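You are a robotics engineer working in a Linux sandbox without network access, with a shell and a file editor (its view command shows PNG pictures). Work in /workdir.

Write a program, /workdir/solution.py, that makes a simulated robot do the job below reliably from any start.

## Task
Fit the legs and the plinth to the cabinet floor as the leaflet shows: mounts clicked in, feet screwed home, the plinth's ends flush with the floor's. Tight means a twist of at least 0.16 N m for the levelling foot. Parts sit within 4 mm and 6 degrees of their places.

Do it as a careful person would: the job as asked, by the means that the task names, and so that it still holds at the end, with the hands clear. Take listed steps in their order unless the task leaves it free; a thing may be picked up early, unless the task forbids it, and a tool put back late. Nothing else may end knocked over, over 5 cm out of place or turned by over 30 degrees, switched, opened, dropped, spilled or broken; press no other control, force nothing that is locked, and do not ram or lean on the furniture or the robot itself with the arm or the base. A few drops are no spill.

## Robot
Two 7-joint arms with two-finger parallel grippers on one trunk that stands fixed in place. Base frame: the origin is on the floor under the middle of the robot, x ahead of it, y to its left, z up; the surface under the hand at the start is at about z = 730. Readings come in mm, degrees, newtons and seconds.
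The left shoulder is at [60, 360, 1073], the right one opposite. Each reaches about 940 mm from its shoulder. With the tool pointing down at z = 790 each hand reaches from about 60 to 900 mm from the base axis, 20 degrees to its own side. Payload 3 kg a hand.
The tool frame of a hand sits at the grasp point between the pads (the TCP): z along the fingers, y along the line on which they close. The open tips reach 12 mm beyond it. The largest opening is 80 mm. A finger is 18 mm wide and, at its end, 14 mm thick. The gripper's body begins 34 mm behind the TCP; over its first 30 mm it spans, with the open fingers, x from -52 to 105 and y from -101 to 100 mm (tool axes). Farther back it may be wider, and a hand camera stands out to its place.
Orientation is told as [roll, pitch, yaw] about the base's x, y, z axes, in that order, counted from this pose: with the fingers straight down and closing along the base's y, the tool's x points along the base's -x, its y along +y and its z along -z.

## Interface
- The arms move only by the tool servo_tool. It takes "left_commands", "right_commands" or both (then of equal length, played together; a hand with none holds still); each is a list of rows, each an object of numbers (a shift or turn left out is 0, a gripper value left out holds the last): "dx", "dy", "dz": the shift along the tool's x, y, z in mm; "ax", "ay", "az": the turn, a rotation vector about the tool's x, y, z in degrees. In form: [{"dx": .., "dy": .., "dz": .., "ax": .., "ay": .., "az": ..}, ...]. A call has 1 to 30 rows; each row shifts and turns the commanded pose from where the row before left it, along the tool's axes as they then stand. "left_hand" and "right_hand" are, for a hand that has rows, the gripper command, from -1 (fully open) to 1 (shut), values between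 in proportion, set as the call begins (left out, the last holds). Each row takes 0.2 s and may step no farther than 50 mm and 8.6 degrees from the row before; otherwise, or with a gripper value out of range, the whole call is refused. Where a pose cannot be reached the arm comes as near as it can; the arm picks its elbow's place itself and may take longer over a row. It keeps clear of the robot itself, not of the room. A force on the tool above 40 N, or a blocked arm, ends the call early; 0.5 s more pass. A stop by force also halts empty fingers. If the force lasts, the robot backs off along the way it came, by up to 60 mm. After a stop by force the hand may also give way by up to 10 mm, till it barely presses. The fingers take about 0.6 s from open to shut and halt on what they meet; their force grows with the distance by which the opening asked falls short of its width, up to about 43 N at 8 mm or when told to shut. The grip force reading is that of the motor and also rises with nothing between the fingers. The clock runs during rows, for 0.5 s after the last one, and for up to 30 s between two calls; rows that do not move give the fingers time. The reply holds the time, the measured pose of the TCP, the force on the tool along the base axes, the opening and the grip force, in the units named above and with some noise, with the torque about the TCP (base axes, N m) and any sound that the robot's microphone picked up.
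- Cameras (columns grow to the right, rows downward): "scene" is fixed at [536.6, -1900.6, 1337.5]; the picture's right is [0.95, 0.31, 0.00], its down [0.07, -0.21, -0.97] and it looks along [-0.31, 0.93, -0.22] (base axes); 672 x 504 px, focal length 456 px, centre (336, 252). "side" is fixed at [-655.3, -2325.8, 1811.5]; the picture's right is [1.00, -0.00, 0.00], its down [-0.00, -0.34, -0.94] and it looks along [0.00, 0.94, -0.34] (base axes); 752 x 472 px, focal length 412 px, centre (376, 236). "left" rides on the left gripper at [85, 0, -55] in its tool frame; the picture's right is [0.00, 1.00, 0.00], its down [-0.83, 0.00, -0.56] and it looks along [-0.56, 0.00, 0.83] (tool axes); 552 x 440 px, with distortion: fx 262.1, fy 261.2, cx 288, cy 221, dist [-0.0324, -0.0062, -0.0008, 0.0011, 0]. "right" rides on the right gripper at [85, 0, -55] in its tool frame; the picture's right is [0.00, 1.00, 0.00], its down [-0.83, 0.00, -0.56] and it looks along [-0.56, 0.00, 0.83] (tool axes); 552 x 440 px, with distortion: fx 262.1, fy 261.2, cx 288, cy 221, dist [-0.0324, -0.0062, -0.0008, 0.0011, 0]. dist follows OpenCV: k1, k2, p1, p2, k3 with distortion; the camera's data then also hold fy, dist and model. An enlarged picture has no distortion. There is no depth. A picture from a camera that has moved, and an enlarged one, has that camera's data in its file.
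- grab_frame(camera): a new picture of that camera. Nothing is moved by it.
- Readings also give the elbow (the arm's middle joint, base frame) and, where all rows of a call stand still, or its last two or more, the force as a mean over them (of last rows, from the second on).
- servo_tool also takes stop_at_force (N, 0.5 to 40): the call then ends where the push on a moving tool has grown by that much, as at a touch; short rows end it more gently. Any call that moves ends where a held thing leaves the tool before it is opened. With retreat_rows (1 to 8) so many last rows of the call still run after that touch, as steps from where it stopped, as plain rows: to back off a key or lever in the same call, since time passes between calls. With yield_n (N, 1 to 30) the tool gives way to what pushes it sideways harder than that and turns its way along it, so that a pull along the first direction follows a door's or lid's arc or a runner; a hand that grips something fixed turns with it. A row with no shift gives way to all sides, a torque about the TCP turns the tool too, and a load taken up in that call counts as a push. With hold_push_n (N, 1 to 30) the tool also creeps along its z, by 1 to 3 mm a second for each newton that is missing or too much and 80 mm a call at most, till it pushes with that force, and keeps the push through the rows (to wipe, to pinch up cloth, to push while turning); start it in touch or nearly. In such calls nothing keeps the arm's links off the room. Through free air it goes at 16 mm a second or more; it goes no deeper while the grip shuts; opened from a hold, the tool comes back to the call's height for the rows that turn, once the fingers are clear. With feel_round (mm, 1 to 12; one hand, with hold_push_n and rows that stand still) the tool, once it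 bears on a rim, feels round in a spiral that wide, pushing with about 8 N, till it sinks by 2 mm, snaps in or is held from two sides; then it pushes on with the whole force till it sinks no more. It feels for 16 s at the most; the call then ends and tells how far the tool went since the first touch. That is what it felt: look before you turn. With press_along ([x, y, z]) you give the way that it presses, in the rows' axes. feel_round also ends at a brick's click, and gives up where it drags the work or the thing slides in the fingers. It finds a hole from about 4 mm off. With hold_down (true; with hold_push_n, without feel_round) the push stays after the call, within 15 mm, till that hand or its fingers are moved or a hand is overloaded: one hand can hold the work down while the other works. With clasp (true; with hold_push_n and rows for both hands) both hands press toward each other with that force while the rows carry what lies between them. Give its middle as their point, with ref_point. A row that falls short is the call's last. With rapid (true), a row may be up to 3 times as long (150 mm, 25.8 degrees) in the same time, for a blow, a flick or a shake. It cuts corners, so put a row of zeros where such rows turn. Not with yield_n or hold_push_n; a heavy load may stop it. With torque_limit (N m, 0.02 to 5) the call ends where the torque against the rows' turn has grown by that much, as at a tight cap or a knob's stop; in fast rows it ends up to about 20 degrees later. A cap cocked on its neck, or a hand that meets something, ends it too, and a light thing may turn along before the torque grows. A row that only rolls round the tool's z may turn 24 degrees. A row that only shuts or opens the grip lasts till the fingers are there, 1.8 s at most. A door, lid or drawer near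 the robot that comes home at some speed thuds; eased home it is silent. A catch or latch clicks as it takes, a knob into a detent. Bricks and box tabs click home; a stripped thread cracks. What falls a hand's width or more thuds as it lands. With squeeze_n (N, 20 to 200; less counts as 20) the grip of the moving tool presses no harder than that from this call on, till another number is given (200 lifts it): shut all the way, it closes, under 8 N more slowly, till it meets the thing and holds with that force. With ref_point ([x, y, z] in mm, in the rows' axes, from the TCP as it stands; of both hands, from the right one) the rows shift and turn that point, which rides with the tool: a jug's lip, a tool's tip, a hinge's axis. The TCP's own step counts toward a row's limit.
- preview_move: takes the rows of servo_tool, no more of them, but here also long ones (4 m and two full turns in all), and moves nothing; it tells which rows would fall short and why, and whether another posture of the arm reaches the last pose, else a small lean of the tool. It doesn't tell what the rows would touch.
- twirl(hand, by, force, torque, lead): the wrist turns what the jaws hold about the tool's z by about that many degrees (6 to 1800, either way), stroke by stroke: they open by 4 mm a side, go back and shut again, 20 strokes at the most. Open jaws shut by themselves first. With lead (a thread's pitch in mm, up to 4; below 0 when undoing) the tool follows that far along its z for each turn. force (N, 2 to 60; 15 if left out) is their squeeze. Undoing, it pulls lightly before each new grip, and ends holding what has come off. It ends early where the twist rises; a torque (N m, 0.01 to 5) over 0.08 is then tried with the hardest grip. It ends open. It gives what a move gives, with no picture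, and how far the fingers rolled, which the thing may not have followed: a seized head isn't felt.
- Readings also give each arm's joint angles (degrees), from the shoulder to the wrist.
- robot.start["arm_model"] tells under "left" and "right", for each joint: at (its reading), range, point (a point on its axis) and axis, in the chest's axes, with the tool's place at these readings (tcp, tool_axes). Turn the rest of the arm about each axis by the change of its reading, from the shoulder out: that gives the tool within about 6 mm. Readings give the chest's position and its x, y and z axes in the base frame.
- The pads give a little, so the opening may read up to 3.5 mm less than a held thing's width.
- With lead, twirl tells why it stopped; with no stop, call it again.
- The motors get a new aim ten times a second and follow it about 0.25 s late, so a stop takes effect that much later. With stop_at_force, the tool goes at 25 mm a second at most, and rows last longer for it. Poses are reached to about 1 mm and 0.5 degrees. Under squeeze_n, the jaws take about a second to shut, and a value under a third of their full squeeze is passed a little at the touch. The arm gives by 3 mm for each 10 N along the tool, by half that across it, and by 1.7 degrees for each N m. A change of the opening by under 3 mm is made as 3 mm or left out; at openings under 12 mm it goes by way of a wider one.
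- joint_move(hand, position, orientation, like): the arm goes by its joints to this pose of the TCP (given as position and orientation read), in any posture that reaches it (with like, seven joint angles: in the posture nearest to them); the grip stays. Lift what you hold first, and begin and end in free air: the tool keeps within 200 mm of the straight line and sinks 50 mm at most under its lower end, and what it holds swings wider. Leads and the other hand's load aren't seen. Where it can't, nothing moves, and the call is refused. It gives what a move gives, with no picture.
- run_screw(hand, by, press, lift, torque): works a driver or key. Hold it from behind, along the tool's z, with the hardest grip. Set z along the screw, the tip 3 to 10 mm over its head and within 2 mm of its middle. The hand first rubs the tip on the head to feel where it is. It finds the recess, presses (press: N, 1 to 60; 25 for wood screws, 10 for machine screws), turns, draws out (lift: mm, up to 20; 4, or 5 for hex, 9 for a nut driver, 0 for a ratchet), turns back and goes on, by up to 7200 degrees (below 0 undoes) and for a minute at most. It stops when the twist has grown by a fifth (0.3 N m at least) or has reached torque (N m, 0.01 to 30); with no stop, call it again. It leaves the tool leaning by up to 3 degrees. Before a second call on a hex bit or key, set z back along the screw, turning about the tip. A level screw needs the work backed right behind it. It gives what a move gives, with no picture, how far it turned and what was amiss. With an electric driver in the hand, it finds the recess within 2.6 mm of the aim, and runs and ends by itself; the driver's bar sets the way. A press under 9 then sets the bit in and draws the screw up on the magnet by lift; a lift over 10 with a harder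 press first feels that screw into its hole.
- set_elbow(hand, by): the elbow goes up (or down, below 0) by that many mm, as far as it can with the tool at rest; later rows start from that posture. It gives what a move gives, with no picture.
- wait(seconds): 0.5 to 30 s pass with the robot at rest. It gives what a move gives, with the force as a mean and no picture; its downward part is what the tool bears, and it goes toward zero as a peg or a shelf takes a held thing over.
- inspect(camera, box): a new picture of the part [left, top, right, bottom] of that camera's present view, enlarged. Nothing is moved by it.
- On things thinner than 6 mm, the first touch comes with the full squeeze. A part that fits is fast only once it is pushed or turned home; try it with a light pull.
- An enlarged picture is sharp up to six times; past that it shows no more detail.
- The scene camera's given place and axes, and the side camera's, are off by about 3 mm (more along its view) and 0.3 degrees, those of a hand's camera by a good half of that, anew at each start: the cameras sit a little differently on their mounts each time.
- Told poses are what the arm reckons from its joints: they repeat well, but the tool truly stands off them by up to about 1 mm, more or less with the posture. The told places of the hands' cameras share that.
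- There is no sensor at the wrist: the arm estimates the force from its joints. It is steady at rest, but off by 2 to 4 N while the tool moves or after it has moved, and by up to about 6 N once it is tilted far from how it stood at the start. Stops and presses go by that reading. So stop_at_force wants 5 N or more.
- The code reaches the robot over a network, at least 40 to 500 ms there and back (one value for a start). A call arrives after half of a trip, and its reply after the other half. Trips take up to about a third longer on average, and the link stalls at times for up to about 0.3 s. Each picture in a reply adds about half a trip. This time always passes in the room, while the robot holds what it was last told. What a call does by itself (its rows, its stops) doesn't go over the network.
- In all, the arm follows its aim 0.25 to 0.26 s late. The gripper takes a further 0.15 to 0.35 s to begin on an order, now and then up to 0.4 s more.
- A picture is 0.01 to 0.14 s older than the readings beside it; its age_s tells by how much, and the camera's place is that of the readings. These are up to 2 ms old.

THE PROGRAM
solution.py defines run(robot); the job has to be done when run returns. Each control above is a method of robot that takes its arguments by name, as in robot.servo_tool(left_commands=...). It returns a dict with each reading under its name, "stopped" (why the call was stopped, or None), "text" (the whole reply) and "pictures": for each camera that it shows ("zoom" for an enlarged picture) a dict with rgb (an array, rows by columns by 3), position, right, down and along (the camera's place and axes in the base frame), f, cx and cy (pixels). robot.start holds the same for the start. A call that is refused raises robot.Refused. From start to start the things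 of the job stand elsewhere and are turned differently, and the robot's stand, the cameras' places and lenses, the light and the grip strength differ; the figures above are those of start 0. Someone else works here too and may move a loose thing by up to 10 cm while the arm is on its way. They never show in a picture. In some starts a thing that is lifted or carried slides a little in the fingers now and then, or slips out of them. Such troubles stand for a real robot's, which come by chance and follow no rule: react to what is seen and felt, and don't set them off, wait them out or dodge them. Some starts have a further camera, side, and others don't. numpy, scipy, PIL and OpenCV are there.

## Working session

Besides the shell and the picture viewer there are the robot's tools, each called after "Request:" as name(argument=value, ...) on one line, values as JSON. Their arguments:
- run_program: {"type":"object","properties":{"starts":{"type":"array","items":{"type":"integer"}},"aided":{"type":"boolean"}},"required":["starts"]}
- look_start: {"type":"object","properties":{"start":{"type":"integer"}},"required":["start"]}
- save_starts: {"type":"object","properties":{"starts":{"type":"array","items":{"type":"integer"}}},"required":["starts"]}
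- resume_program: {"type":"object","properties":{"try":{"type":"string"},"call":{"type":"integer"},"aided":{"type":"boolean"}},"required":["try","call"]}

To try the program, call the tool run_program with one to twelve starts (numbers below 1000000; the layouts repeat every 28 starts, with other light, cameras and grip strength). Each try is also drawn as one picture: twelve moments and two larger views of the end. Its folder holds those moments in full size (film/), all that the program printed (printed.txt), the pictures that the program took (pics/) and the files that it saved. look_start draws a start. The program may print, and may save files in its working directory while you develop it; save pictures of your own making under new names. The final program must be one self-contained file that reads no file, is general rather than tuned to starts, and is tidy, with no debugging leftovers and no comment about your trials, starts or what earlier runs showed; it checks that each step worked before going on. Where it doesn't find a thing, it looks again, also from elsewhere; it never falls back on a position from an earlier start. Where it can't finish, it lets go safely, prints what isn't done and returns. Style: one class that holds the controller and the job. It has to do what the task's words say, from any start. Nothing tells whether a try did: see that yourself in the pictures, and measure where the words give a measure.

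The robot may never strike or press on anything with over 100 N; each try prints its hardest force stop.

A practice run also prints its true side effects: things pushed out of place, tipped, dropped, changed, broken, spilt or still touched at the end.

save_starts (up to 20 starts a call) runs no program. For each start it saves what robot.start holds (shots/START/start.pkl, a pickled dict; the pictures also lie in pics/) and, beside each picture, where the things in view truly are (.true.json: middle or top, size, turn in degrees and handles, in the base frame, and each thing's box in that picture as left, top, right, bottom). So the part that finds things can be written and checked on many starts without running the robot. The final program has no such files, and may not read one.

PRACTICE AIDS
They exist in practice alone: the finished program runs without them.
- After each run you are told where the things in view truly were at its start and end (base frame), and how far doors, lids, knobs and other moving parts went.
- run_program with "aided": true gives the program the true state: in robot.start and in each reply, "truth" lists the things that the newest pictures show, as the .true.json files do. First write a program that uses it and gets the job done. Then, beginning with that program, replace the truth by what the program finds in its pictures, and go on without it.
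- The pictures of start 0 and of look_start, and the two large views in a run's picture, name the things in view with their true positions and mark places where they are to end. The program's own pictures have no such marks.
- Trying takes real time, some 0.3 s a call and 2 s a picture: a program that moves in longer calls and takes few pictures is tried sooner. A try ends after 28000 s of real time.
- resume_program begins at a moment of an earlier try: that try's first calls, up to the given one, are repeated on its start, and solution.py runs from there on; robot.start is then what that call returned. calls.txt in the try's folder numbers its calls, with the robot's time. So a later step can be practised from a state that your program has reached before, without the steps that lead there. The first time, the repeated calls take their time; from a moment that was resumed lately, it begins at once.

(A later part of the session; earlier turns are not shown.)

```bash
cd /workdir/dev; sed -n 1,400p p5_ctrl.py
```

```text
# ---------------------------------------------------------------- the job

CRUISE = TABLE + 220
PARKED = {hand: tool_pose([330, 560 * SIDE[hand], 1120], -80 * SIDE[hand]) for hand in HANDS}
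SURVEY = [(480, 450, 70, False), (480, 150, 70, False), (725, 150, 100, True), (725, 450, 100, True)]

# How each part is fitted: what it goes on, how high over that its home is and in which yaws, how far above home it
# meets the rim and how far below the rim it counts as in, the push that it needs and how far the tool may slant.
FITS = {
    "mount": Record(on="floor", height=0, yaws=(90, 270), rim=10.6, bite=3.5, push=30, slant=16),
    "clip": Record(on="mount", height=PLATE, yaws=(180,), rim=21, bite=3.5, push=30, slant=16),
    "leg": Record(on="mount", height=PLATE, yaws=range(0, 360, 90), rim=21, bite=5, push=8, slant=16),
    "foot": Record(on="leg", height=LEG_LENGTH, yaws=range(0, 360, 15), rim=13, bite=1.7, push=6, slant=1),
}
# How many degrees each part may be turned in the fingers, about the tool's axes.
PLAY = {"mount": (1.5, 5, 2), "clip": (0.05, 5, 0.05), "leg": (0.5, 5, 6), "foot": (0.5, 5, 0.01)}
FOOT_TWIST, FOOT_PITCH = 0.25, 3
STIFFNESS = 2.4  # N for each mm that the arm's aim lies under a tool that bears on something
SPREAD = 0.11  # mm that the tool gives away from the shoulder for each N that it presses down with


class Fitter:
    """Drives the two arms and does the job. A step that goes wrong raises RuntimeError and is tried afresh."""

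    def __init__(self, robot):
        self.robot = robot
        self.reading = robot.start
        chest = np.array(robot.start["chest position"], float)
        self.shoulder = {hand: chest + robot.start["arm_model"][hand]["point"][0] for hand in HANDS}
        self.wide = {hand: make_view(robot.start["pictures"][hand]) for hand in HANDS}
        self.aim = {hand: self.tool(hand) for hand in HANDS}
        self.hand = "left"
        self.floor = self.plinth = self.stand = self.held = None
        self.fixtures, self.loose, self.doubts, self.setbacks, self.sounds = [], [], [], [], ""
        self.fitted = [{} for _ in SEATS]
        self.surveys, self.upset = 0, True

    # ------------------------------------------------------------ moving the working hand

    def command(self, name, **arguments):
        """Calls a control, listens and returns why it was stopped. After a pop, any mount may have come loose."""
        self.reading = getattr(self.robot, name)(**arguments)
        sounds = str(self.reading.get("heard", ""))
        self.sounds += sounds
        for stack in self.fitted:
            if "pop" in sounds and "mount" in stack:
                stack["mount"].fast = False
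        dbg_reply(self, name, arguments)  #DBG
        return self.reading["stopped"]

    def tool(self, hand=None):
        hand = hand or self.hand
        angles = Rotation.from_euler("xyz", self.reading[hand + "_orientation"], degrees=True)
        return pose(angles.as_matrix() @ DOWN, self.reading[hand + "_position"])

    def gap(self, hand=None):
        return self.reading[(hand or self.hand) + "_finger_gap"]

    def force(self):
        return np.array(self.reading[self.hand + "_ft_force"])

    def wrist_midway(self, hand, point):
        """The tool's yaw at a point when the wrist is midway between its stops."""
        return heading(point - self.shoulder[hand]) - 45 * SIDE[hand]

    def wrist_yaw(self, hand, tool):
        """The tool's yaw, counted the way round that the wrist can turn, and the angle left to the wrist's stops."""
        midway = self.wrist_midway(hand, tool[:3, 3])
        off = wrapped(yaw_and_tilt(tool)[0] - midway)
        return midway + off, 164 - abs(off)

    def path(self, goals, step=45.0, turn_step=7.5):
        """The poses on straight lines from the present aim through the goals."""
        poses = [self.aim[self.hand]]
        for goal in goals:
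            start = poses[-1]
            (yaw0, _), (yaw1, _) = self.wrist_yaw(self.hand, start), self.wrist_yaw(self.hand, goal)
            tilt0, tilt1 = yaw_and_tilt(start)[1], yaw_and_tilt(goal)[1]
            swing = wrapped(yaw1 - yaw0) if abs(wrapped(yaw1 - yaw0)) < 8 else yaw1 - yaw0
            count = int(max(distance(start, goal) / step, np.hypot(swing, np.linalg.norm(tilt1 - tilt0)) / turn_step)) + 1
            poses += [tool_pose(start[:3, 3] + share * (goal - start)[:3, 3], yaw0 + share * swing,
                                tilt0 + share * (tilt1 - tilt0)) for share in np.arange(1, count + 1) / count]
        return poses

    def rows(self, poses):
        """The steps from pose to pose. They are taken to a tenth only, so each makes up for the rounding of the last."""
        rows, at = [], poses[0]
        for goal in poses[1:]:
            step = inverse(at) @ goal
            values = np.round(np.r_[step[:3, 3], turn_between(np.eye(4), step)], 1)
            rows.append(dict(zip(ROW_KEYS, values.tolist())))
            at = at @ pose(turn(values[3:], 1), values[:3])
        return {self.hand + "_commands": rows}

    def servo(self, poses, opening=None, touching=False, **options):
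        """Plays the poses and keeps track of the arm's aim, which rows count from; it is never told."""
        if opening is not None:
            options[self.hand + "_hand"] = float(np.clip(1 - opening / 40, -1, 1))
        stopped = self.command("servo_tool", **self.rows(poses), **options)
        tool = self.tool()
        aim = min(poses, key=lambda each: distance(each, tool)) if stopped else poses[-1]
        miss, twist = (tool - aim)[:3, 3], turn_between(aim, tool)
        if stopped or "hold_push_n" in options:
            sunk = self.force()[2] / STIFFNESS if self.force()[2] > 5 else 0
            aim = shifted(aim, miss * (np.abs(miss) > [4, 4, 0]) - sunk * Z)
        elif not touching:
            rotation = turn(twist, 1 if np.linalg.norm(twist) > 0.9 else 0.2) @ aim[:3, :3]
            aim = pose(rotation, aim[:3, 3] + miss * np.where(np.abs(miss) > 1.2, 1, 0.25))
        self.aim[self.hand] = aim
        return stopped

    def move(self, *goals, step=45.0, opening=None):
        """Goes through the poses in straight lines, and once more to the last if it has missed that."""
        for route in (goals, goals[-1:]):
            poses = self.path(route, step)
            for first in range(0, len(poses) - 1, 30):
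                stopped = self.servo(poses[first:first + 31], opening)
                if stopped or np.linalg.norm(self.force()) > 20:
                    self.setbacks.append(goals[-1])
                    raise RuntimeError(f"the hand met something: {stopped}")
            if distance(self.tool(), goals[-1]) < 2.5 and angle(self.tool(), goals[-1]) < 2:
                return
        if distance(self.tool(), goals[-1]) > 8 or angle(self.tool(), goals[-1]) > 5:
            self.setbacks.append(goals[-1])
            raise RuntimeError("the arm fell short")

    def rise(self, by, **options):
        self.move(shifted(self.aim[self.hand], by * Z), **options)

    def lower(self, goal, step=2.0):
        """Goes down till it touches; returns how far above the goal that is."""
        step = max(step, distance(self.aim[self.hand], goal) / 29)
        self.servo(self.path([goal], step), touching=True, stop_at_force=8)
        return self.tool()[2, 3] - goal[2, 3]

    def bear_down(self, force, gap=0.0):
        """Closes a gap and loads the tool. The joints give outward under a load, so the aim goes inward as it sinks."""
        touch = shifted(self.aim[self.hand], -gap * Z)
        inward = unit((self.shoulder[self.hand] - touch[:3, 3]) * [1, 1, 0])
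        loaded = shifted(touch, min(force, 22) * (SPREAD * inward - Z / STIFFNESS))
        self.servo(self.path([touch, loaded, loaded], 1.2), touching=True)

    def press(self, force, rows=8):
        aim = self.aim[self.hand]
        self.servo([aim] * (rows + 1), hold_push_n=force, press_along=(-aim[2, :3]).tolist())

    def ease(self):
        """Takes the load off the tool."""
        self.servo(self.path([pose(self.aim[self.hand][:3, :3], self.tool()[:3, 3])], 5), touching=True)

    def set_fingers(self, opening):
        self.servo([self.aim[self.hand]] * 7, opening, touching=True)

    def hover(self, goal, within):
        """Comes straight down to a pose. A sideways step ends up to half a mm off, so it tries till one ends right."""
        for attempt in range(30):
            self.move(shifted(goal, turn(Z, 137 * attempt) @ [2.5, 0, 4]), shifted(goal, 4 * Z), goal, step=3)
            if apart(goal[:3, 3], self.tool()[:3, 3]) < within + 0.005 * attempt:
                break
        dbg(f"  hover {attempt} miss {np.round((goal - self.tool())[:3, 3], 2)} {np.round(turn_between(self.tool(), goal), 2)}")  #DBG

    def route(self, goal):
        """The corners of a free way up, over everything and on to above a pose; None if there is none."""
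        hand, start = self.hand, self.aim[self.hand]
        if distance(start, goal) < 25 and angle(start, goal) < 20:
            return []
        room, held = self.floor and self.room(), self.held if self.held and self.held.hand == hand else None
        for height, depth in ((CRUISE, None), (CRUISE, 470), (CRUISE + 110, None), (CRUISE + 110, 470)):
            route = [shifted(end, max(height - end[2, 3], 0) * Z) for end in (start, goal)]
            if depth:
                route[1:1] = [tool_pose([depth, *end[1:3, 3]], yaw_and_tilt(end)[0]) for end in route]
            poses = self.path(route, 30)[len(self.path(route[:1], 30)):]
            if room and any(self.crowding(room, hand, tool, 80, held) > MARGINS[8] for tool in poses):
                dbg("  route crowded")  #DBG
                continue
            text = self.robot.preview_move(**self.rows(self.path(route + [goal], 150, 25)[:31]))["text"]
            if "short" not in text:
                return route
            dbg(f"  route {ps(goal)} {text[:300]}")  #DBG
        self.setbacks.append(goal)
        return None

    def go_over(self, goal, opening=None):
        """Takes the hand over everything and slowly down to a pose. False if there is no way."""
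        route = self.route(goal)
        if route:
            self.move(*route, opening=opening)
        if route is not None and not (route and distance(route[-1], goal) < 0.1):
            self.move(goal, step=14, opening=opening)
        return route is not None

    def travel(self, hand, goal, opening=None):
        """Parks the other hand, makes this one the working one and takes it to a pose."""
        other = OTHER[hand]
        moves = [(other, PARKED[other], 80)] * (distance(self.aim[other], PARKED[other]) > 30) + [(hand, goal, opening)]
        for self.hand, end, fingers in moves:
            if not self.go_over(end, fingers):
                raise RuntimeError("no free way for the hand")

    # ------------------------------------------------------------ looking

    def look(self, target=None, span=None, hand=None):
        """A picture by a hand's camera: the whole, or enlarged to that span round a target."""
        hand = hand or self.hand
        if target is None:
            view = make_view(self.robot.grab_frame(camera=hand)["pictures"][hand])
        else:
            wide = self.wide[hand]
            wide.pose = self.tool(hand) @ CAMERA
            depth = max(apply(inverse(wide.pose), target)[2], 40)
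            size = np.clip(span * wide.lens[1, 1] / depth / wide.size[1], 1 / 6, 1) * wide.size
            corner = np.clip(project(wide, target)[0] - size / 2, 0, wide.size - size)
            box = [int(round(value)) for value in (*corner, *(corner + size))]
            view = make_view(self.robot.inspect(camera=hand, box=box)["pictures"]["zoom"])
        view.blockers = [(box_body(np.vstack([finger_boxes(self.gap(each)), PALM_BOXES[:1]])), self.tool(each))
                         for each in sorted({hand, self.hand})]
        return view

    def survey(self):
        """Finds all things on the table, from other viewpoints each time."""
        views, shift = [], np.array([[0, 0, 0], [-45, 55, 0], [25, -55, 0]])[self.surveys % 3]
        self.surveys += 1
        for hand in sorted(HANDS, key=lambda hand: hand != self.hand):
            for x, y, slope, facing_back in SURVEY:
                self.travel(hand, viewpoint([x, y * SIDE[hand], TABLE] + shift, 450, slope, 0, facing_back), 80)
                views.append(self.look())
        if not self.floor:
            self.find_fixtures(views)
        elif not self.plinth.in_clips:
            self.plinth.pose = (self.find_plinth(edge_layers(views, []), views, self.floor) or self.plinth).pose
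        centre, fitted = middle(self.floor), self.assembly()
        grounds = [(self.workplace(), TABLE + 1, None)]
        for board in self.fixtures[1:]:
            under = footprint(corners(board))
            grounds += [(under, TABLE + 7, 1), (under, corners(board)[:, 2].max(), None)]
        covers = placed([self.plinth, self.fixtures[0]] + fitted)
        bare = zone(centre, -75, 75, -135, 135)
        for thing in fitted:
            bare &= ~footprint(corners(thing), 8)
        grounds.append((bare, FLOOR_TOP, None))
        wanted = {kind: count - sum(thing.kind == kind for thing in fitted) for kind, count in NEEDED.items()}
        before, self.loose = self.loose, find_parts(views, wanted, grounds, covers, self.doubts)
        for index, thing in enumerate(self.loose):
            self.loose[index] = next((old for old in before if old.kind == thing.kind and abs(lean(old.pose) - lean(thing.pose)) < 15
                                      and apart(middle(old), middle(thing)) < 6), thing)
        dbg_things(self)  #DBG

    def workplace(self):
        """The cells of the table round the floor."""
        return zone(middle(self.floor), -380, 385, -560, 560) & ~footprint(corners(self.fixtures[0]), 10)

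    def find_fixtures(self, views):
        """Finds the floor, the leaflet, the plinth and the boards that hold parts."""
        layer = edge_layers(views, [])
        floor = find_fixture(layer, views, "floor", zone((0, 0), 350, 900, -450, 450), FLOOR_TOP - 8)
        leaflet = floor and find_fixture(layer, views, "leaflet", zone(middle(floor), 150, 400, -600, 600), TABLE + 2)
        plinth = leaflet and self.find_plinth(layer, views, floor)
        if not plinth:
            raise RuntimeError("the floor, the leaflet or the plinth wasn't seen")
        area = zone(middle(floor), -380, 385, -560, 560) & ~footprint(corners(leaflet), 10) & ~footprint(corners(floor), 30)
        boards = [find_fixture(layer, views, kind, area, TABLE) for kind in ("mount board", "leg board")]
        self.floor, self.plinth, self.stand = floor, plinth, plinth.pose
        plinth.in_clips = plinth.seen = False
        self.fixtures = [leaflet] + [board for board in boards if board]
        for thing, height in zip([floor, *self.fixtures[1:]], (FLOOR_TOP, TABLE, TABLE)):
            thing.pose[2, 3] = height

    def find_plinth(self, layer, views, floor):
        area = zone(middle(floor), -300, 300, -300, 300) & ~footprint(corners(floor), 30)
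        return find_fixture(layer, views, "plinth", area, TABLE + 6)

    def examine(self, thing):
        """Fits a loose part's pose in an enlarged picture, trying all the ways that it may lie."""
        kind, view, upright = thing.kind, self.look(middle(thing), 115), lean(thing.pose) < 5
        view.blockers += placed([other for other in self.standing() if other is not thing and other.kind != "leaflet"])
        spins = range(-45, 45, 15) if kind == "leg" else (0,)
        starts = [turned(thing.pose @ pose(turn(Z, spin)), turn(Z, yaw), SHAPES[kind].middle)
                  for spin in spins for yaw in (0, 5, -5, 10, -10)]
        at, score = best_fit([view], kind, starts, [0.5, 0.5, 10, 4, 4, 1.5] if upright else [8, 8, 10, 4, 4, 2])
        dbg_fit(view, "examine", kind, at, score, thing.pose)  #DBG
        if score < SURE[kind]:
            level = corners(thing)[:, 2].min()
            starts = [resting(kind, turn(Z, yaw) @ rotation, middle(thing), level)
                      for rotation, period, step, _ in RESTS[kind] for yaw in np.arange(0, period, step)]
            other = best_fit([view], kind, starts, [6, 6, 12, 7, 7, 1.5], tries=24)
            dbg_fit(view, "examine-all", kind, *other, thing.pose)  #DBG
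            if other[1] > score + 0.08:
                (at, score), thing.pegs_known = other, False
        if score < SEEN[kind]:
            self.doubts.append((kind, middle(thing)))
            self.setbacks.append(self.tool())
            self.loose = [other for other in self.loose if other is not thing]
            raise RuntimeError(f"a {kind} isn't where it was")
        thing.pose = uprighted(kind, at)
        self.settle(thing, view)

    def settle(self, thing, view):
        """Takes the camera's error of depth out of a part's pose: it rests on the table or a board, or in a hole."""
        ground = height_maps(middle(self.floor), placed([self.floor] + self.fixtures[1:]))[0][cells(middle(thing))][0]
        levels = np.array([TABLE] if ground == TABLE else [TABLE + 7 * (lean(thing.pose) < 5), ground])
        misses = levels - corners(thing)[:, 2].min()
        miss, ray = misses[np.abs(misses).argmin()], middle(thing) - view.pose[:3, 3]
        if abs(miss) < 4.5:
            thing.pose = shifted(thing.pose, miss * ray / ray[2])

    def see_held(self, view=None):
        """Fits the held part's pose in the hand; it may have slid or turned."""
        held, tool = self.held, self.tool()
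        view = view or self.look(apply(tool @ held.grip, SHAPES[held.kind].middle), 125)
        spins = {"leg": (0, 15, -15, 30, -30, 45), "mount": (0, 15, -15)}.get(held.kind, (0,))
        starts = [tool @ pose(turn(Y, swing)) @ held.grip @ pose(turn(Z, spin))
                  for swing in (0, 4, -4, 9, -9, 16, -16, 25, -25) for spin in spins]
        at, score = best_fit([view], held.kind, starts, [*PLAY[held.kind], 4, 1.5, 4], tool[:3, :3], 0.88, 12)
        dbg_fit(view, "held", held.kind, at, score, starts[0])  #DBG
        if score < SEEN[held.kind]:
            raise RuntimeError(f"the {held.kind} isn't in the hand as it should be")
        held.grip = inverse(tool) @ at

    def see_pegs(self):
        """Shows the held mount, side on, to the parked hand's camera, to tell which way its pegs run."""
        held, other = self.held, OTHER[self.hand]
        eye = PARKED[other] @ CAMERA
        ahead = unit(eye[:3, 2] * [1, 1, 0])
        for away in (450, 400, 500):
            spot = eye[:3, 3] + away * ahead - 200 * Z
            tools = [pose(turn(np.cross(ahead, Z), -20) @ turn(Z, heading(ahead) + spin), spot) @ inverse(held.grip)
                     for spin in range(0, 360, 90)]
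            self.travel(self.hand, min(tools, key=lambda tool: self.strain(self.hand, tool) + 0.01 * angle(tool, self.tool())))
            self.check_grip()
            view, expected = self.look(spot, 100, other), self.tool() @ held.grip
            starts = [expected @ pose(turn(Z, spin)) for spin in (0, 90)]
            at, score = best_fit([view], "mount", starts, [3, 3, 3, 5, 5, 5], enough=0.75)
            at = at if angle(at, expected) < 45 else at @ pose(turn(Z, -90))
            along, across = (edge_score([view], PEGS, at @ pose(turn(Z, spin))) for spin in (0, 90))
            dbg_fit(view, f"pegs {along:.2f} {across:.2f}", "mount", at @ pose(turn(Z, 90 * (across > along))), score, expected)  #DBG
            if abs(along - across) > 0.25 and max(along, across) > 0.45:
                held.grip, held.pegs_known = held.grip @ pose(turn(Z, 90 * (across > along))), True
                return
        raise RuntimeError("the mount's pegs weren't seen")

    # ------------------------------------------------------------ planning

    def assembly(self):
        return [thing for seat in self.fitted for thing in seat.values()]

    def standing(self):
        things = [self.floor, self.plinth] + self.fixtures + self.loose + self.assembly()
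        return [thing for thing in things if thing is not self.held]

    def room(self, without=(), extra=()):
        things = [thing for thing in self.standing() if not any(thing is other for other in without)]
        return height_maps(middle(self.floor), placed(things + list(extra)) + [(JIG, self.floor.pose), (STAND, self.stand)])

    def crowding(self, room, hand, tool, gap, held=None):
        points = [arm_points(tool, self.shoulder[hand]) - 2 * Z, apply(tool, finger_points(min(gap, 80)))]
        if held:
            points.append(apply(tool @ held.grip, SHAPES[held.kind].skin))
        return crowding(room, np.vstack(points))

    def strain(self, hand, tool):
        """The cost of a pose for the arm: endless out of reach, and raised where things went wrong before."""
        stretch = np.linalg.norm(wrist_centre(tool, self.shoulder[hand]) - self.shoulder[hand])
        spare = self.wrist_yaw(hand, tool)[1] if 255 < stretch < 716 else 0
        if spare < 10:
            return np.inf
        setbacks = sum(apart(tool[:3, 3], other[:3, 3]) < 40 and angle(tool, other) < 25 for other in self.setbacks)
        return (max(stretch - 680, 0) / 25 + max(330 - stretch, 0) / 50 + max(90 - spare, 0) / 100
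                + 0.02 * (180 - lean(tool)) + 1.5 * setbacks)

    def placing(self, room, hand, grip, width, targets, like=None):
        """The cost and the best of the target poses for a part that the hand holds with this grip."""
        tools = np.array(targets) @ inverse(grip)
        hull = np.vstack([PALM[::3], finger_points(width + 10)[::3]])
        above = np.flatnonzero((tools[:, 2, :3] @ hull.T).min(1) + tools[:, 2, 3] > TABLE + 1)
        tools, targets = tools[above], [targets[index] for index in above]
        costs = [self.strain(hand, tool) + (0 if like is None else 0.03 * angle(like, tool) + 0.02 * distance(like, tool))
                 for tool in tools]
        best = np.inf, None
        for index in np.argsort(costs):
            if costs[index] >= best[0]:
                break
            cost = costs[index] + self.crowding(room, hand, tools[index], width + 10)
            best = min(best, (cost, targets[index]), key=lambda option: option[0])
        return best

    def plan(self, thing, targets, most_slant, like=None, room=None):
        """The best way to grip a part so that it can be put in one of the target poses, or None."""
        room = room or self.room([thing])
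        options = [(grasp.cost + self.strain(hand, shifted(grasp.tool, 10 * Z)) + 0.3 * (hand != self.hand)
                    + (0 if like is None else 0.03 * angle(like, grasp.tool)), hand, grasp)
                   for grasp in grasps(thing, most_slant) for hand in HANDS]
        best, least, since = None, np.inf, 0
        for cost, hand, grasp in sorted(options, key=lambda option: option[0]):
            if cost >= least or since > 30:
                break
            for rise in (0, 3, 6, 8.5, 11.5) + (15, 18, 20) * (thing.kind == "leg"):
                tool = shifted(grasp.tool, rise * grasp.back)
                way = [shifted(tool, out * grasp.back) for out in ((0, 20, 40, 60) if grasp.back[2] < 0.998 else (0,))]
```

```bash
cd /workdir/dev; sed -n 400,810p p5_ctrl.py
```

```text
                way = [shifted(tool, out * grasp.back) for out in ((0, 20, 40, 60) if grasp.back[2] < 0.998 else (0,))]
                total = cost + 0.02 * rise ** 2
                total += max(self.crowding(room, hand, each, grasp.width + 14) for each in way) if total < least else 0
                if total < least and self.strain(hand, tool) < np.inf and grips_cleanly(thing, tool, grasp):
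                    total += self.placing(room, hand, inverse(tool) @ thing.pose, grasp.width, targets)[0] if targets else 0
                    since += best is not None
                    if total < least:
                        least, best = total, Record(cost=total, thing=thing, hand=hand, tool=tool, back=grasp.back,
                                                    width=grasp.width)
        return best

    def free_spots(self, thing, hands):
        """Places on the open table, in easy reach of these hands, to set a part down."""
        free = ndimage.distance_transform_edt(self.room([thing])[0] <= TABLE) * CELL
        near = {hand: np.hypot(GRID_X[:, None] - at[0], GRID_Y - at[1]) for hand, at in self.shoulder.items()}
        easy = {hand: (away > 350) & (away < 740) for hand, away in near.items()}
        usable = zone(middle(self.floor), -325, 100, -510, 510) & (free > 45) & np.any([easy[hand] for hand in hands], 0)
        worth = (np.minimum(free, 85) + 12 * (easy["left"] & easy["right"]) + 0.01 * GRID_X[:, None]
                 - 0.02 * np.abs(GRID_Y - middle(thing)[1])) * usable
        spots = []
        while len(spots) < 6 and worth.max() > 0:
            row, column = np.unravel_index(worth.argmax(), worth.shape)
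            spots.append(np.array([GRID_X[row], GRID_Y[column]]))
            worth[np.hypot(GRID_X[:, None] - spots[-1][0], GRID_Y - spots[-1][1]) < 70] = 0
        return spots

    def homes(self, kind, seat):
        """The poses in which a part sits right on a seat."""
        fit, stack = FITS[kind], self.fitted[seat]
        if fit.on == "floor":
            base = apply(self.floor.pose, (*SEATS[seat], 0))
        else:
            base = (stack[fit.on].pose if fit.on in stack else self.homes(fit.on, seat)[0])[:3, 3]
        return [pose(self.floor.pose[:3, :3] @ turn(Z, yaw), base + fit.height * Z) for yaw in fit.yaws]

    # ------------------------------------------------------------ handling parts

    def check_grip(self):
        if not max(self.held.width - 10, 4.5) < self.gap() < self.held.width + 4:
            raise RuntimeError(f"the {self.held.kind} isn't between the fingers")

    def pick(self, plan, targets, most_slant):
        """Looks at a part from close by and takes it up. False if the look leaves no way to take it."""
        thing = plan.thing
        for _ in range(3):
            dbg_plan(plan)  #DBG
            self.travel(plan.hand, shifted(plan.tool, 65 * plan.back), 80)
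            self.examine(thing)
            before, plan = plan, self.plan(thing, targets, most_slant, like=plan.tool)
            if not plan:
                return False
            if plan.hand == before.hand and angle(plan.tool, before.tool) < 25:
                break
        self.take(plan)
        return True

    def grip(self, plan):
        """Comes down round a thing and shuts the fingers on it."""
        thing = plan.thing
        self.travel(plan.hand, shifted(plan.tool, 65 * plan.back), plan.width + 14)
        above = max(corners(thing)[:, 2].max() - plan.tool[2, 3] + 22, 30)
        self.move(shifted(plan.tool, above * plan.back), step=10)
        if not any(self.lower(plan.tool, step=5) < 1.5 for _ in range(2)):
            self.setbacks.append(plan.tool)
            raise RuntimeError(f"the fingers met something on the way to a {thing.kind}")
        self.set_fingers(0)
        self.held, thing.grip, thing.width, thing.hand = thing, inverse(plan.tool) @ thing.pose, plan.width, plan.hand
        self.check_grip()

    def take(self, plan):
        """Grips a loose thing and lifts it."""
        self.loose, plan.thing.stack = [other for other in self.loose if other is not plan.thing], None
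        self.grip(plan)
        self.rise(40, step=10)
        self.check_grip()

    def bring(self, targets, height, aside=0.0):
        """Carries the held part over the best of its target poses, which it returns.

        To clear the camera's view it stays aside by that much, or higher up where the arm doesn't reach so far.
        """
        held, room = self.held, self.room()
        like = self.tool() if min(apart(self.tool()[:3, 3], target[:3, 3]) for target in targets) < 70 else None
        target = self.placing(room, self.hand, held.grip, held.width, targets, like)[1]
        if target is None:
            raise RuntimeError(f"the hand has no room to put the {held.kind} in place")
        tool = target @ inverse(held.grip)
        stops = [shifted(tool, (height + 1.3 * (aside - away)) * Z - away * unit(tool[:3, 0] * [1, 1, 0]))
                 for away in (aside, aside / 2, 0)]
        self.travel(self.hand, next((stop for stop in stops if self.strain(self.hand, stop) < np.inf), stops[-1]))
        self.check_grip()
        return target

    def release(self):
        """Opens the fingers and lifts them off."""
        self.ease()
        self.set_fingers(self.held.width + 10)
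        self.held = None
        self.rise(65, step=15)

    def set_down(self, targets):
        """Sets the held part down on the table."""
        held = self.held
        self.bring(targets, 50)
        self.see_held()
        goal = self.bring(targets, 40) @ inverse(held.grip)
        self.move(shifted(goal, 8 * Z), step=10)
        self.lower(shifted(goal, -6 * Z))
        held.pose, held.moves = self.tool() @ held.grip, held.moves + 1
        self.loose.append(held)
        self.release()
        self.examine(held)

    def table_poses(self, thing, hands, rotations):
        return [resting(thing.kind, turn(Z, yaw) @ rotation, spot, TABLE)
                for spot in self.free_spots(thing, hands) for rotation in rotations for yaw in range(0, 360, 30)]

    def fetch(self, thing, hands=HANDS):
        """Sets a part down in the clear, in reach of these hands and as upright as one move allows."""
        for rotations in straightenings(thing):
            targets = self.table_poses(thing, hands, rotations)
            plan = targets and self.plan(thing, targets, 180)
            if plan:
                if self.pick(plan, targets, 180):
                    self.set_down(targets)
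                return True
        return False

    def make_way(self, things, hands=HANDS):
        """Fetches one of these parts, or else a neighbour that is in the hand's way."""
        neighbours = [other for other in self.loose if any(0 < apart(middle(other), middle(thing)) < 150 for thing in things)]
        options = [(thing, hands) for thing in things] + [(thing, HANDS) for thing in things + neighbours]
        if not any(self.fetch(*option) for option in sorted(options, key=lambda option: option[0].moves // 3)):
            self.doubts += [(thing.kind, middle(thing)) for thing in things]
            raise RuntimeError("no part that is needed can be gripped")

    def recover(self):
        """Gets the hand clear and empty. A part that may have caught in its seat stays there; others are put down."""
        self.hand = self.held.hand if self.held else self.hand
        held, self.held = self.held if self.gap() > 4 else None, None
        self.aim[self.hand] = shifted(self.tool(), -max(self.force()[2], 0) / STIFFNESS * Z)
        self.ease()
        if held and held.stack is not None:
            held.stack[held.kind] = held
            self.lower(shifted(self.aim[self.hand], -10 * Z), 1)
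        elif held:
            self.rise(max(CRUISE - self.tool()[2, 3], 0), step=20)
            held.pose = self.tool() @ held.grip
            if held is self.plinth:
                held.pose, held.in_clips, ends = self.stand, False, [held.taken]
            else:
                ends = [tool_pose([*spot, TABLE + 20], yaw_and_tilt(self.tool())[0]) for spot in self.free_spots(held, [self.hand])]
            for end in ends[:1]:
                self.travel(self.hand, shifted(end, 90 * Z))
                self.lower(shifted(end, -6 * Z))
        if held:
            self.ease()
            self.set_fingers(self.gap() + 12)
        self.rise(max(CRUISE - self.tool()[2, 3], 0), step=20)

    # ------------------------------------------------------------ fitting

    def support(self, seat):
        """The thing that takes the held part on this seat."""
        return self.fitted[seat].get(FITS[self.held.kind].on, self.floor)

    def see_support(self, view, under, above):
        """Fits the pose of the floor or of a fitted part, which the held part in this pose partly hides; None if unseen."""
        view.blockers += [(SHAPES[self.held.kind], above)] + placed(thing for thing in [self.floor] + self.assembly() if thing is not under)
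        slack = [0.05, 0.05, 0.3, 3, 3, 3] if under is self.floor else [0.3, 0.3, 0.5, 3, 3, 3]
        at, score = best_fit([view], under.kind, [under.pose], slack)
        dbg_fit(view, "seat", under.kind, at, score, under.pose)  #DBG
        return at if score > SURE[under.kind] - 0.08 else None

    def sight(self, seat):
        """Sees the held part and its seat in one picture, so that the camera's errors cancel; returns the home."""
        held, under = self.held, self.support(seat)
        for attempt in range(4):
            home = self.bring(self.homes(held.kind, seat), FITS[held.kind].rim + 35, 30 + 12 * (attempt // 2))
            rim = home[:3, 3] + (21 * Z if under.kind == "mount" else 0)
            part = apply(self.tool() @ held.grip, SHAPES[held.kind].middle * (held.kind != "leg"))
            view, grip = self.look((rim + part) / 2, 125), held.grip
            self.see_held(view)
            at = self.see_support(view, under, self.tool() @ held.grip)
            if at is not None and distance(grip, held.grip) < 6 and angle(grip, held.grip) < 7:
                return shifted(home, apply(at @ inverse(under.pose), rim) - rim)
        for thing in list(self.fitted[seat].values())[-1:]:
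            thing.seen = False
        raise RuntimeError(f"the seat for a {held.kind} wasn't seen")

    def side_viewpoints(self, target, under):
        """Poses from which the idle hand sees a point from low down, across the working hand's line of sight."""
        other, room, options = OTHER[self.hand], self.room(), []
        sight = unit(self.tool()[:3, 0] * [1, 1, 0])
        blockers = placed(thing for thing in self.standing() if thing is not under and thing is not self.floor)
        blockers.append((box_body(PALM_BOXES), self.tool()))
        points = target + np.c_[np.tile(circle(18, sides=6), (2, 1)), np.repeat([-8, 8], 6)]
        for slope, bearing, away in product((10, 17, 25), range(0, 360, 15), (320, 390)):
            tool, toward = viewpoint(target, away, slope, bearing), turn(Z, bearing) @ X
            aslant, inward = abs(toward @ sight), toward[1] * SIDE[self.hand]
            if aslant < 0.72 and inward > 0.2 and self.strain(other, tool) < np.inf:
                covered = blocked(Record(pose=tool @ CAMERA, blockers=blockers), points).mean()
                options.append((self.strain(other, tool) + 10 * covered + 3 * aslant + slope / 20 + away / 200 - inward, tool))
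        options.sort(key=lambda option: option[0])
        return (tool for _, tool in options if self.crowding(room, other, tool, 80) == 0)

    def post_idle_hand(self, tool):
        """Takes the idle hand to a pose while the working hand stays where it is. False if there is no way."""
        hand, self.hand = self.hand, OTHER[self.hand]
        try:
            return self.go_over(tool, 80)
        finally:
            self.hand = hand

    def way_home(self, view, under, home):
        """The held part's pose in a picture and the way from there to its home; None if either isn't seen."""
        held, tool = self.held, self.tool()
        starts = [tool @ pose(turn(Y, swing)) @ held.grip for swing in (0, 3, -3)]
        part, score = best_fit([view], held.kind, starts, [0.05, 5, 0.05, 2.5, 2.5, 2.5], tool[:3, :3])
        dbg_fit(view, "line", held.kind, part, score, tool @ held.grip)  #DBG
        at = self.see_support(view, under, part) if score > SURE[held.kind] - 0.12 else None
        return None if at is None else (part, apply(at @ inverse(under.pose), home) - part[:3, 3])

    def line_up(self, seat):
        """The way home for the part that hovers over a seat, seen by the idle hand from the side and by its own."""
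        held, under = self.held, self.support(seat)
        home = self.homes(held.kind, seat)[0][:3, 3]
        rim = home + (21 * Z if under.kind == "mount" else 0)
        own = self.look(rim, 110)
        self.see_held(own)
        front = self.way_home(own, under, home)
        for tool in islice(self.side_viewpoints(rim, under), 0, 20, 4):
            view = self.post_idle_hand(tool) and self.look(rim, 75, OTHER[self.hand])
            side = view and self.way_home(view, under, home)
            if side:
                break
            self.setbacks.append(tool)
        else:
            raise RuntimeError(f"the {held.kind} and its seat weren't seen from the side")
        rays = [unit(rim - each.pose[:3, 3]) for each in (own, view)]
        lines = [unit(np.cross(Z, ray)) for ray in rays]
        lines.append(np.cross(rays[1], lines[1]))
        shares = [lines[0] @ (front or side)[1] * bool(front), lines[1] @ side[1], lines[2] @ side[1]]
        held.grip[:3, :3] = self.tool()[:3, :3].T @ side[0][:3, :3]
        return np.linalg.solve(lines, shares)

    def enter(self, home, stack):
        """Brings the held part down onto or into its seat. True if it has gone in."""
        held, fit = self.held, FITS[self.held.kind]
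        goal = home @ inverse(held.grip)
        self.hover(shifted(goal, (fit.rim + 5) * Z), 0.17 if fit.on == "mount" else 0.3)
        held.pose, held.stack, self.sounds = home, stack if held.kind in ("clip", "foot") else None, ""
        if held.kind == "clip":
            self.bear_down(fit.push, self.tool()[2, 3] - goal[2, 3] - fit.rim)
            dbg(f"bear {np.round((self.tool() @ held.grip - home)[:3, 3], 2).tolist()} {self.force()}")  #DBG
            self.press(fit.push)
        else:
            any(self.lower(shifted(goal, -4 * Z), 1) < fit.rim + 1.5 for _ in range(2))
        self.check_grip()
        dbg(f"enter {held.kind} {np.round((self.tool() @ held.grip - home)[:3, 3], 2).tolist()} (rim {fit.rim}) {self.force()}")  #DBG
        for again in (False, True):
            if again:
                self.ease()
                self.see_held()
            if (self.tool() @ held.grip - home)[2, 3] < fit.rim - fit.bite:
                return True
        self.rise(5)
        return False

    def insert(self, seat):
        """Gets the held part into its seat. One that has caught on the rim is never pulled off."""
        held, rim = self.held, FITS[self.held.kind].rim
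        for attempt in range(8):
            if not attempt or held.kind == "mount":
                home = shifted(self.sight(seat), 0.3 * attempt * turn(Z, 137 * attempt) @ X)
                self.move(*(shifted(home @ inverse(held.grip), (rim + height) * Z) for height in (16, 6)), step=10)
            if held.kind == "clip" or (attempt and held.kind != "mount"):
                way = self.line_up(seat)
                dbg(f"way {np.round(way + rim * Z, 2)}")  #DBG
                if attempt and way[2] + rim > -2:
                    self.lower(shifted(self.aim[self.hand], -10 * Z), 1)
                    return
                home, held.stack = pose(home[:3, :3], (self.tool() @ held.grip)[:3, 3] + way), None
            if attempt < 7 and self.enter(home, self.fitted[seat]):
                return
        raise RuntimeError(f"the {held.kind} found no way in")

    def centre_on_foot(self):
        """Lets go of the foot on its leg and stands the tool on its axis. Looks from opposite sides cancel the camera's errors."""
        foot, seen = self.held, []
        disc = apply(self.tool() @ foot.grip, 8 * Z)
        self.set_fingers(66)
        for yaw in self.wrist_midway(self.hand, disc) + np.array([-90, 90]):
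            self.move(tool_pose(disc, yaw), step=5)
            view, start = self.look(disc, 100), pose(position=disc - 8 * Z)
            at, score = best_fit([view], "foot", [start], [0.05, 0.05, 0.01, 3, 3, 3])
            dbg_fit(view, "centre", "foot", at, score, start)  #DBG
            if score < SEEN["foot"]:
                raise RuntimeError("a foot doesn't stand on its leg")
            seen.append(at[:2, 3])
        self.hover(tool_pose([*np.mean(seen, 0), disc[2]], yaw), 0.3)

    def screw_home(self):
        """Screws in the foot that stands between the fingers; True if it has come tight."""
        self.centre_on_foot()
        for _ in range(5):
            stopped = self.command("twirl", hand=self.hand, by=720, force=10, torque=FOOT_TWIST, lead=FOOT_PITCH)
            self.aim[self.hand] = self.tool()
            if stopped:
                return "torque" in stopped
        return False

    def drive(self, stack):
        """Pushes or screws the held part home, and with it the mount under it, and lets go."""
        held, mount = self.held, stack["mount"]
        push = FITS[held.kind if mount.fast else "mount"].push
        if self.force()[2] < 10:
            self.bear_down(push)
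        self.press(push, 10)
        if not mount.fast and "snap" not in self.sounds:
            self.servo(self.path([shifted(self.aim[self.hand], -3 * Z)] * 4, 1), touching=True)
        dbg(f"pressed {np.round((self.tool() @ held.grip - held.pose)[:3, 3], 2)} {self.force()} {self.sounds}")  #DBG
        mount.fast = mount.fast or "snap" in self.sounds or held is not mount or held.tries > 0
        if not held.fast and held.kind == "foot":
            self.ease()
            held.fast = self.screw_home()
            dbg(f"screwed {np.round((self.tool() @ held.grip - held.pose)[:3, 3], 2)}")  #DBG
        held.tries += 1
        self.release()

    def secure(self, stack):
        """Looks whether the newest part on a seat sits right. One that is high or not fast is driven home again."""
        thing = list(stack.values())[-1]
        kind, tool = thing.kind, thing.pose @ inverse(thing.grip)
        if kind == "foot":
            near = thing.hand == self.hand and apart(tool[:3, 3], self.tool()[:3, 3]) < 10
            tool = tool_pose(apply(thing.pose, 8 * Z), yaw_and_tilt(self.tool() if near else tool)[0])
        for height, slack in ((65, [1, 1, 2, 1, 1, 7]), (95, [4, 4, 4, 3, 3, 7])):
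            self.travel(thing.hand, shifted(tool, height * Z), 80 if height > 65 else thing.width + 10)
            view = self.look(middle(thing), 115)
            view.blockers += placed(other for other in [self.floor] + self.assembly() if other is not thing)
            at, score = best_fit([view], kind, [shifted(thing.pose, dz * Z) for dz in (0, 7, 14, 21)], slack)
            dbg_fit(view, "fitted", kind, at, score, thing.pose)  #DBG
            if score > SURE[kind] - 0.1:
                break
        if score < SEEN[kind] or (kind == "mount" and apart(at[:3, 3], thing.pose[:3, 3]) > 5):
            del stack[kind]
            for other in list(stack.values())[-1:]:
                other.seen = False
            raise RuntimeError(f"a {kind} isn't in its seat")
        high = max(at[2, 3] - thing.pose[2, 3], 0)
        thing.seen = high < 2.5
        if high > FITS[kind].rim - 1 and stack[FITS[kind].on if kind != "mount" else kind].fast:
            thing.pose = at
            self.loose.append(stack.pop(kind))
        elif not (thing.seen and all(part.fast for part in stack.values())):
            thing.fast, thing.seen, self.sounds = thing.fast and (thing.seen or kind in ("clip", "leg")), False, ""
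            home, thing.pose = thing.pose, shifted(thing.pose, high * Z)
            try:
                self.grip(Record(thing=thing, hand=thing.hand, tool=shifted(tool, high * Z), back=Z, width=thing.width))
            finally:
                thing.pose = home
            self.drive(stack)

    def fit_part(self, kind):
        """One try to fit the next part of a kind, or to bring one to where it can be taken."""
        seats = [seat for seat in (FRONT if kind == "clip" else range(len(SEATS))) if kind not in self.fitted[seat]]
        homes, slant = self.homes(kind, seats[0]), FITS[kind].slant
        things = [thing for thing in self.loose if thing.kind == kind]
        if not things:
            raise RuntimeError(f"no {kind} was seen")
        in_the_way = [thing for thing in self.loose if apart(middle(thing), homes[0][:3, 3]) < 65 and thing.kind != kind]
        if in_the_way:
            return self.make_way(in_the_way)

        def targets(thing):
            return homes + [home @ pose(turn(Z, 90)) for home in homes if kind == "mount" and not thing.pegs_known]

        plans = [plan for plan in (self.plan(thing, targets(thing), slant) for thing in things) if plan]
        if not plans:
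            hands = [hand for hand in HANDS if apart(self.shoulder[hand], homes[0][:3, 3]) < 785]
            return self.make_way(things, hands or HANDS)
        plan = min(plans, key=lambda plan: plan.cost)
        thing = plan.thing
        if not self.pick(plan, targets(thing), slant):
            return
        if kind == "mount" and not thing.pegs_known:
            self.see_pegs()
        room = self.room()
        costs = {seat: self.placing(room, self.hand, thing.grip, thing.width, self.homes(kind, seat))[0] for seat in seats}
        seat = min(seats, key=lambda seat: costs[seat] + (seat in FRONT))
        if costs[seat] == np.inf:
            return self.set_down(self.table_poses(thing, [self.hand], [np.eye(3)]))
        thing.fast, thing.seen, thing.tries = kind in ("clip", "leg"), False, 0
        self.insert(seat)
        thing.stack, self.fitted[seat][kind] = self.fitted[seat], thing
        self.drive(self.fitted[seat])

    def bring_near(self):
        """Fetches one leg or foot that the hands couldn't take once the legs stand in the way. False if there is none."""
        later = [Record(kind=kind, pose=self.homes(kind, seat)[0]) for kind in ("leg", "foot") for seat in range(len(SEATS))]
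        room = self.room(self.loose, later)
        plans = [(thing, self.plan(thing, [], FITS[thing.kind].slant, room=room)) for thing in self.loose if thing.moves < 2]
        awkward = [thing for thing, plan in plans if not plan or plan.cost > 3]
        dbg(f"awkward {[(t.kind, np.round(middle(t)).tolist(), p and round(p.cost, 1)) for t, p in plans if not p or p.cost > 2]}")  #DBG
        awkward.sort(key=lambda thing: (thing.kind != "leg", middle(thing)[0]))
        return any(self.fetch(thing) for thing in awkward)
```

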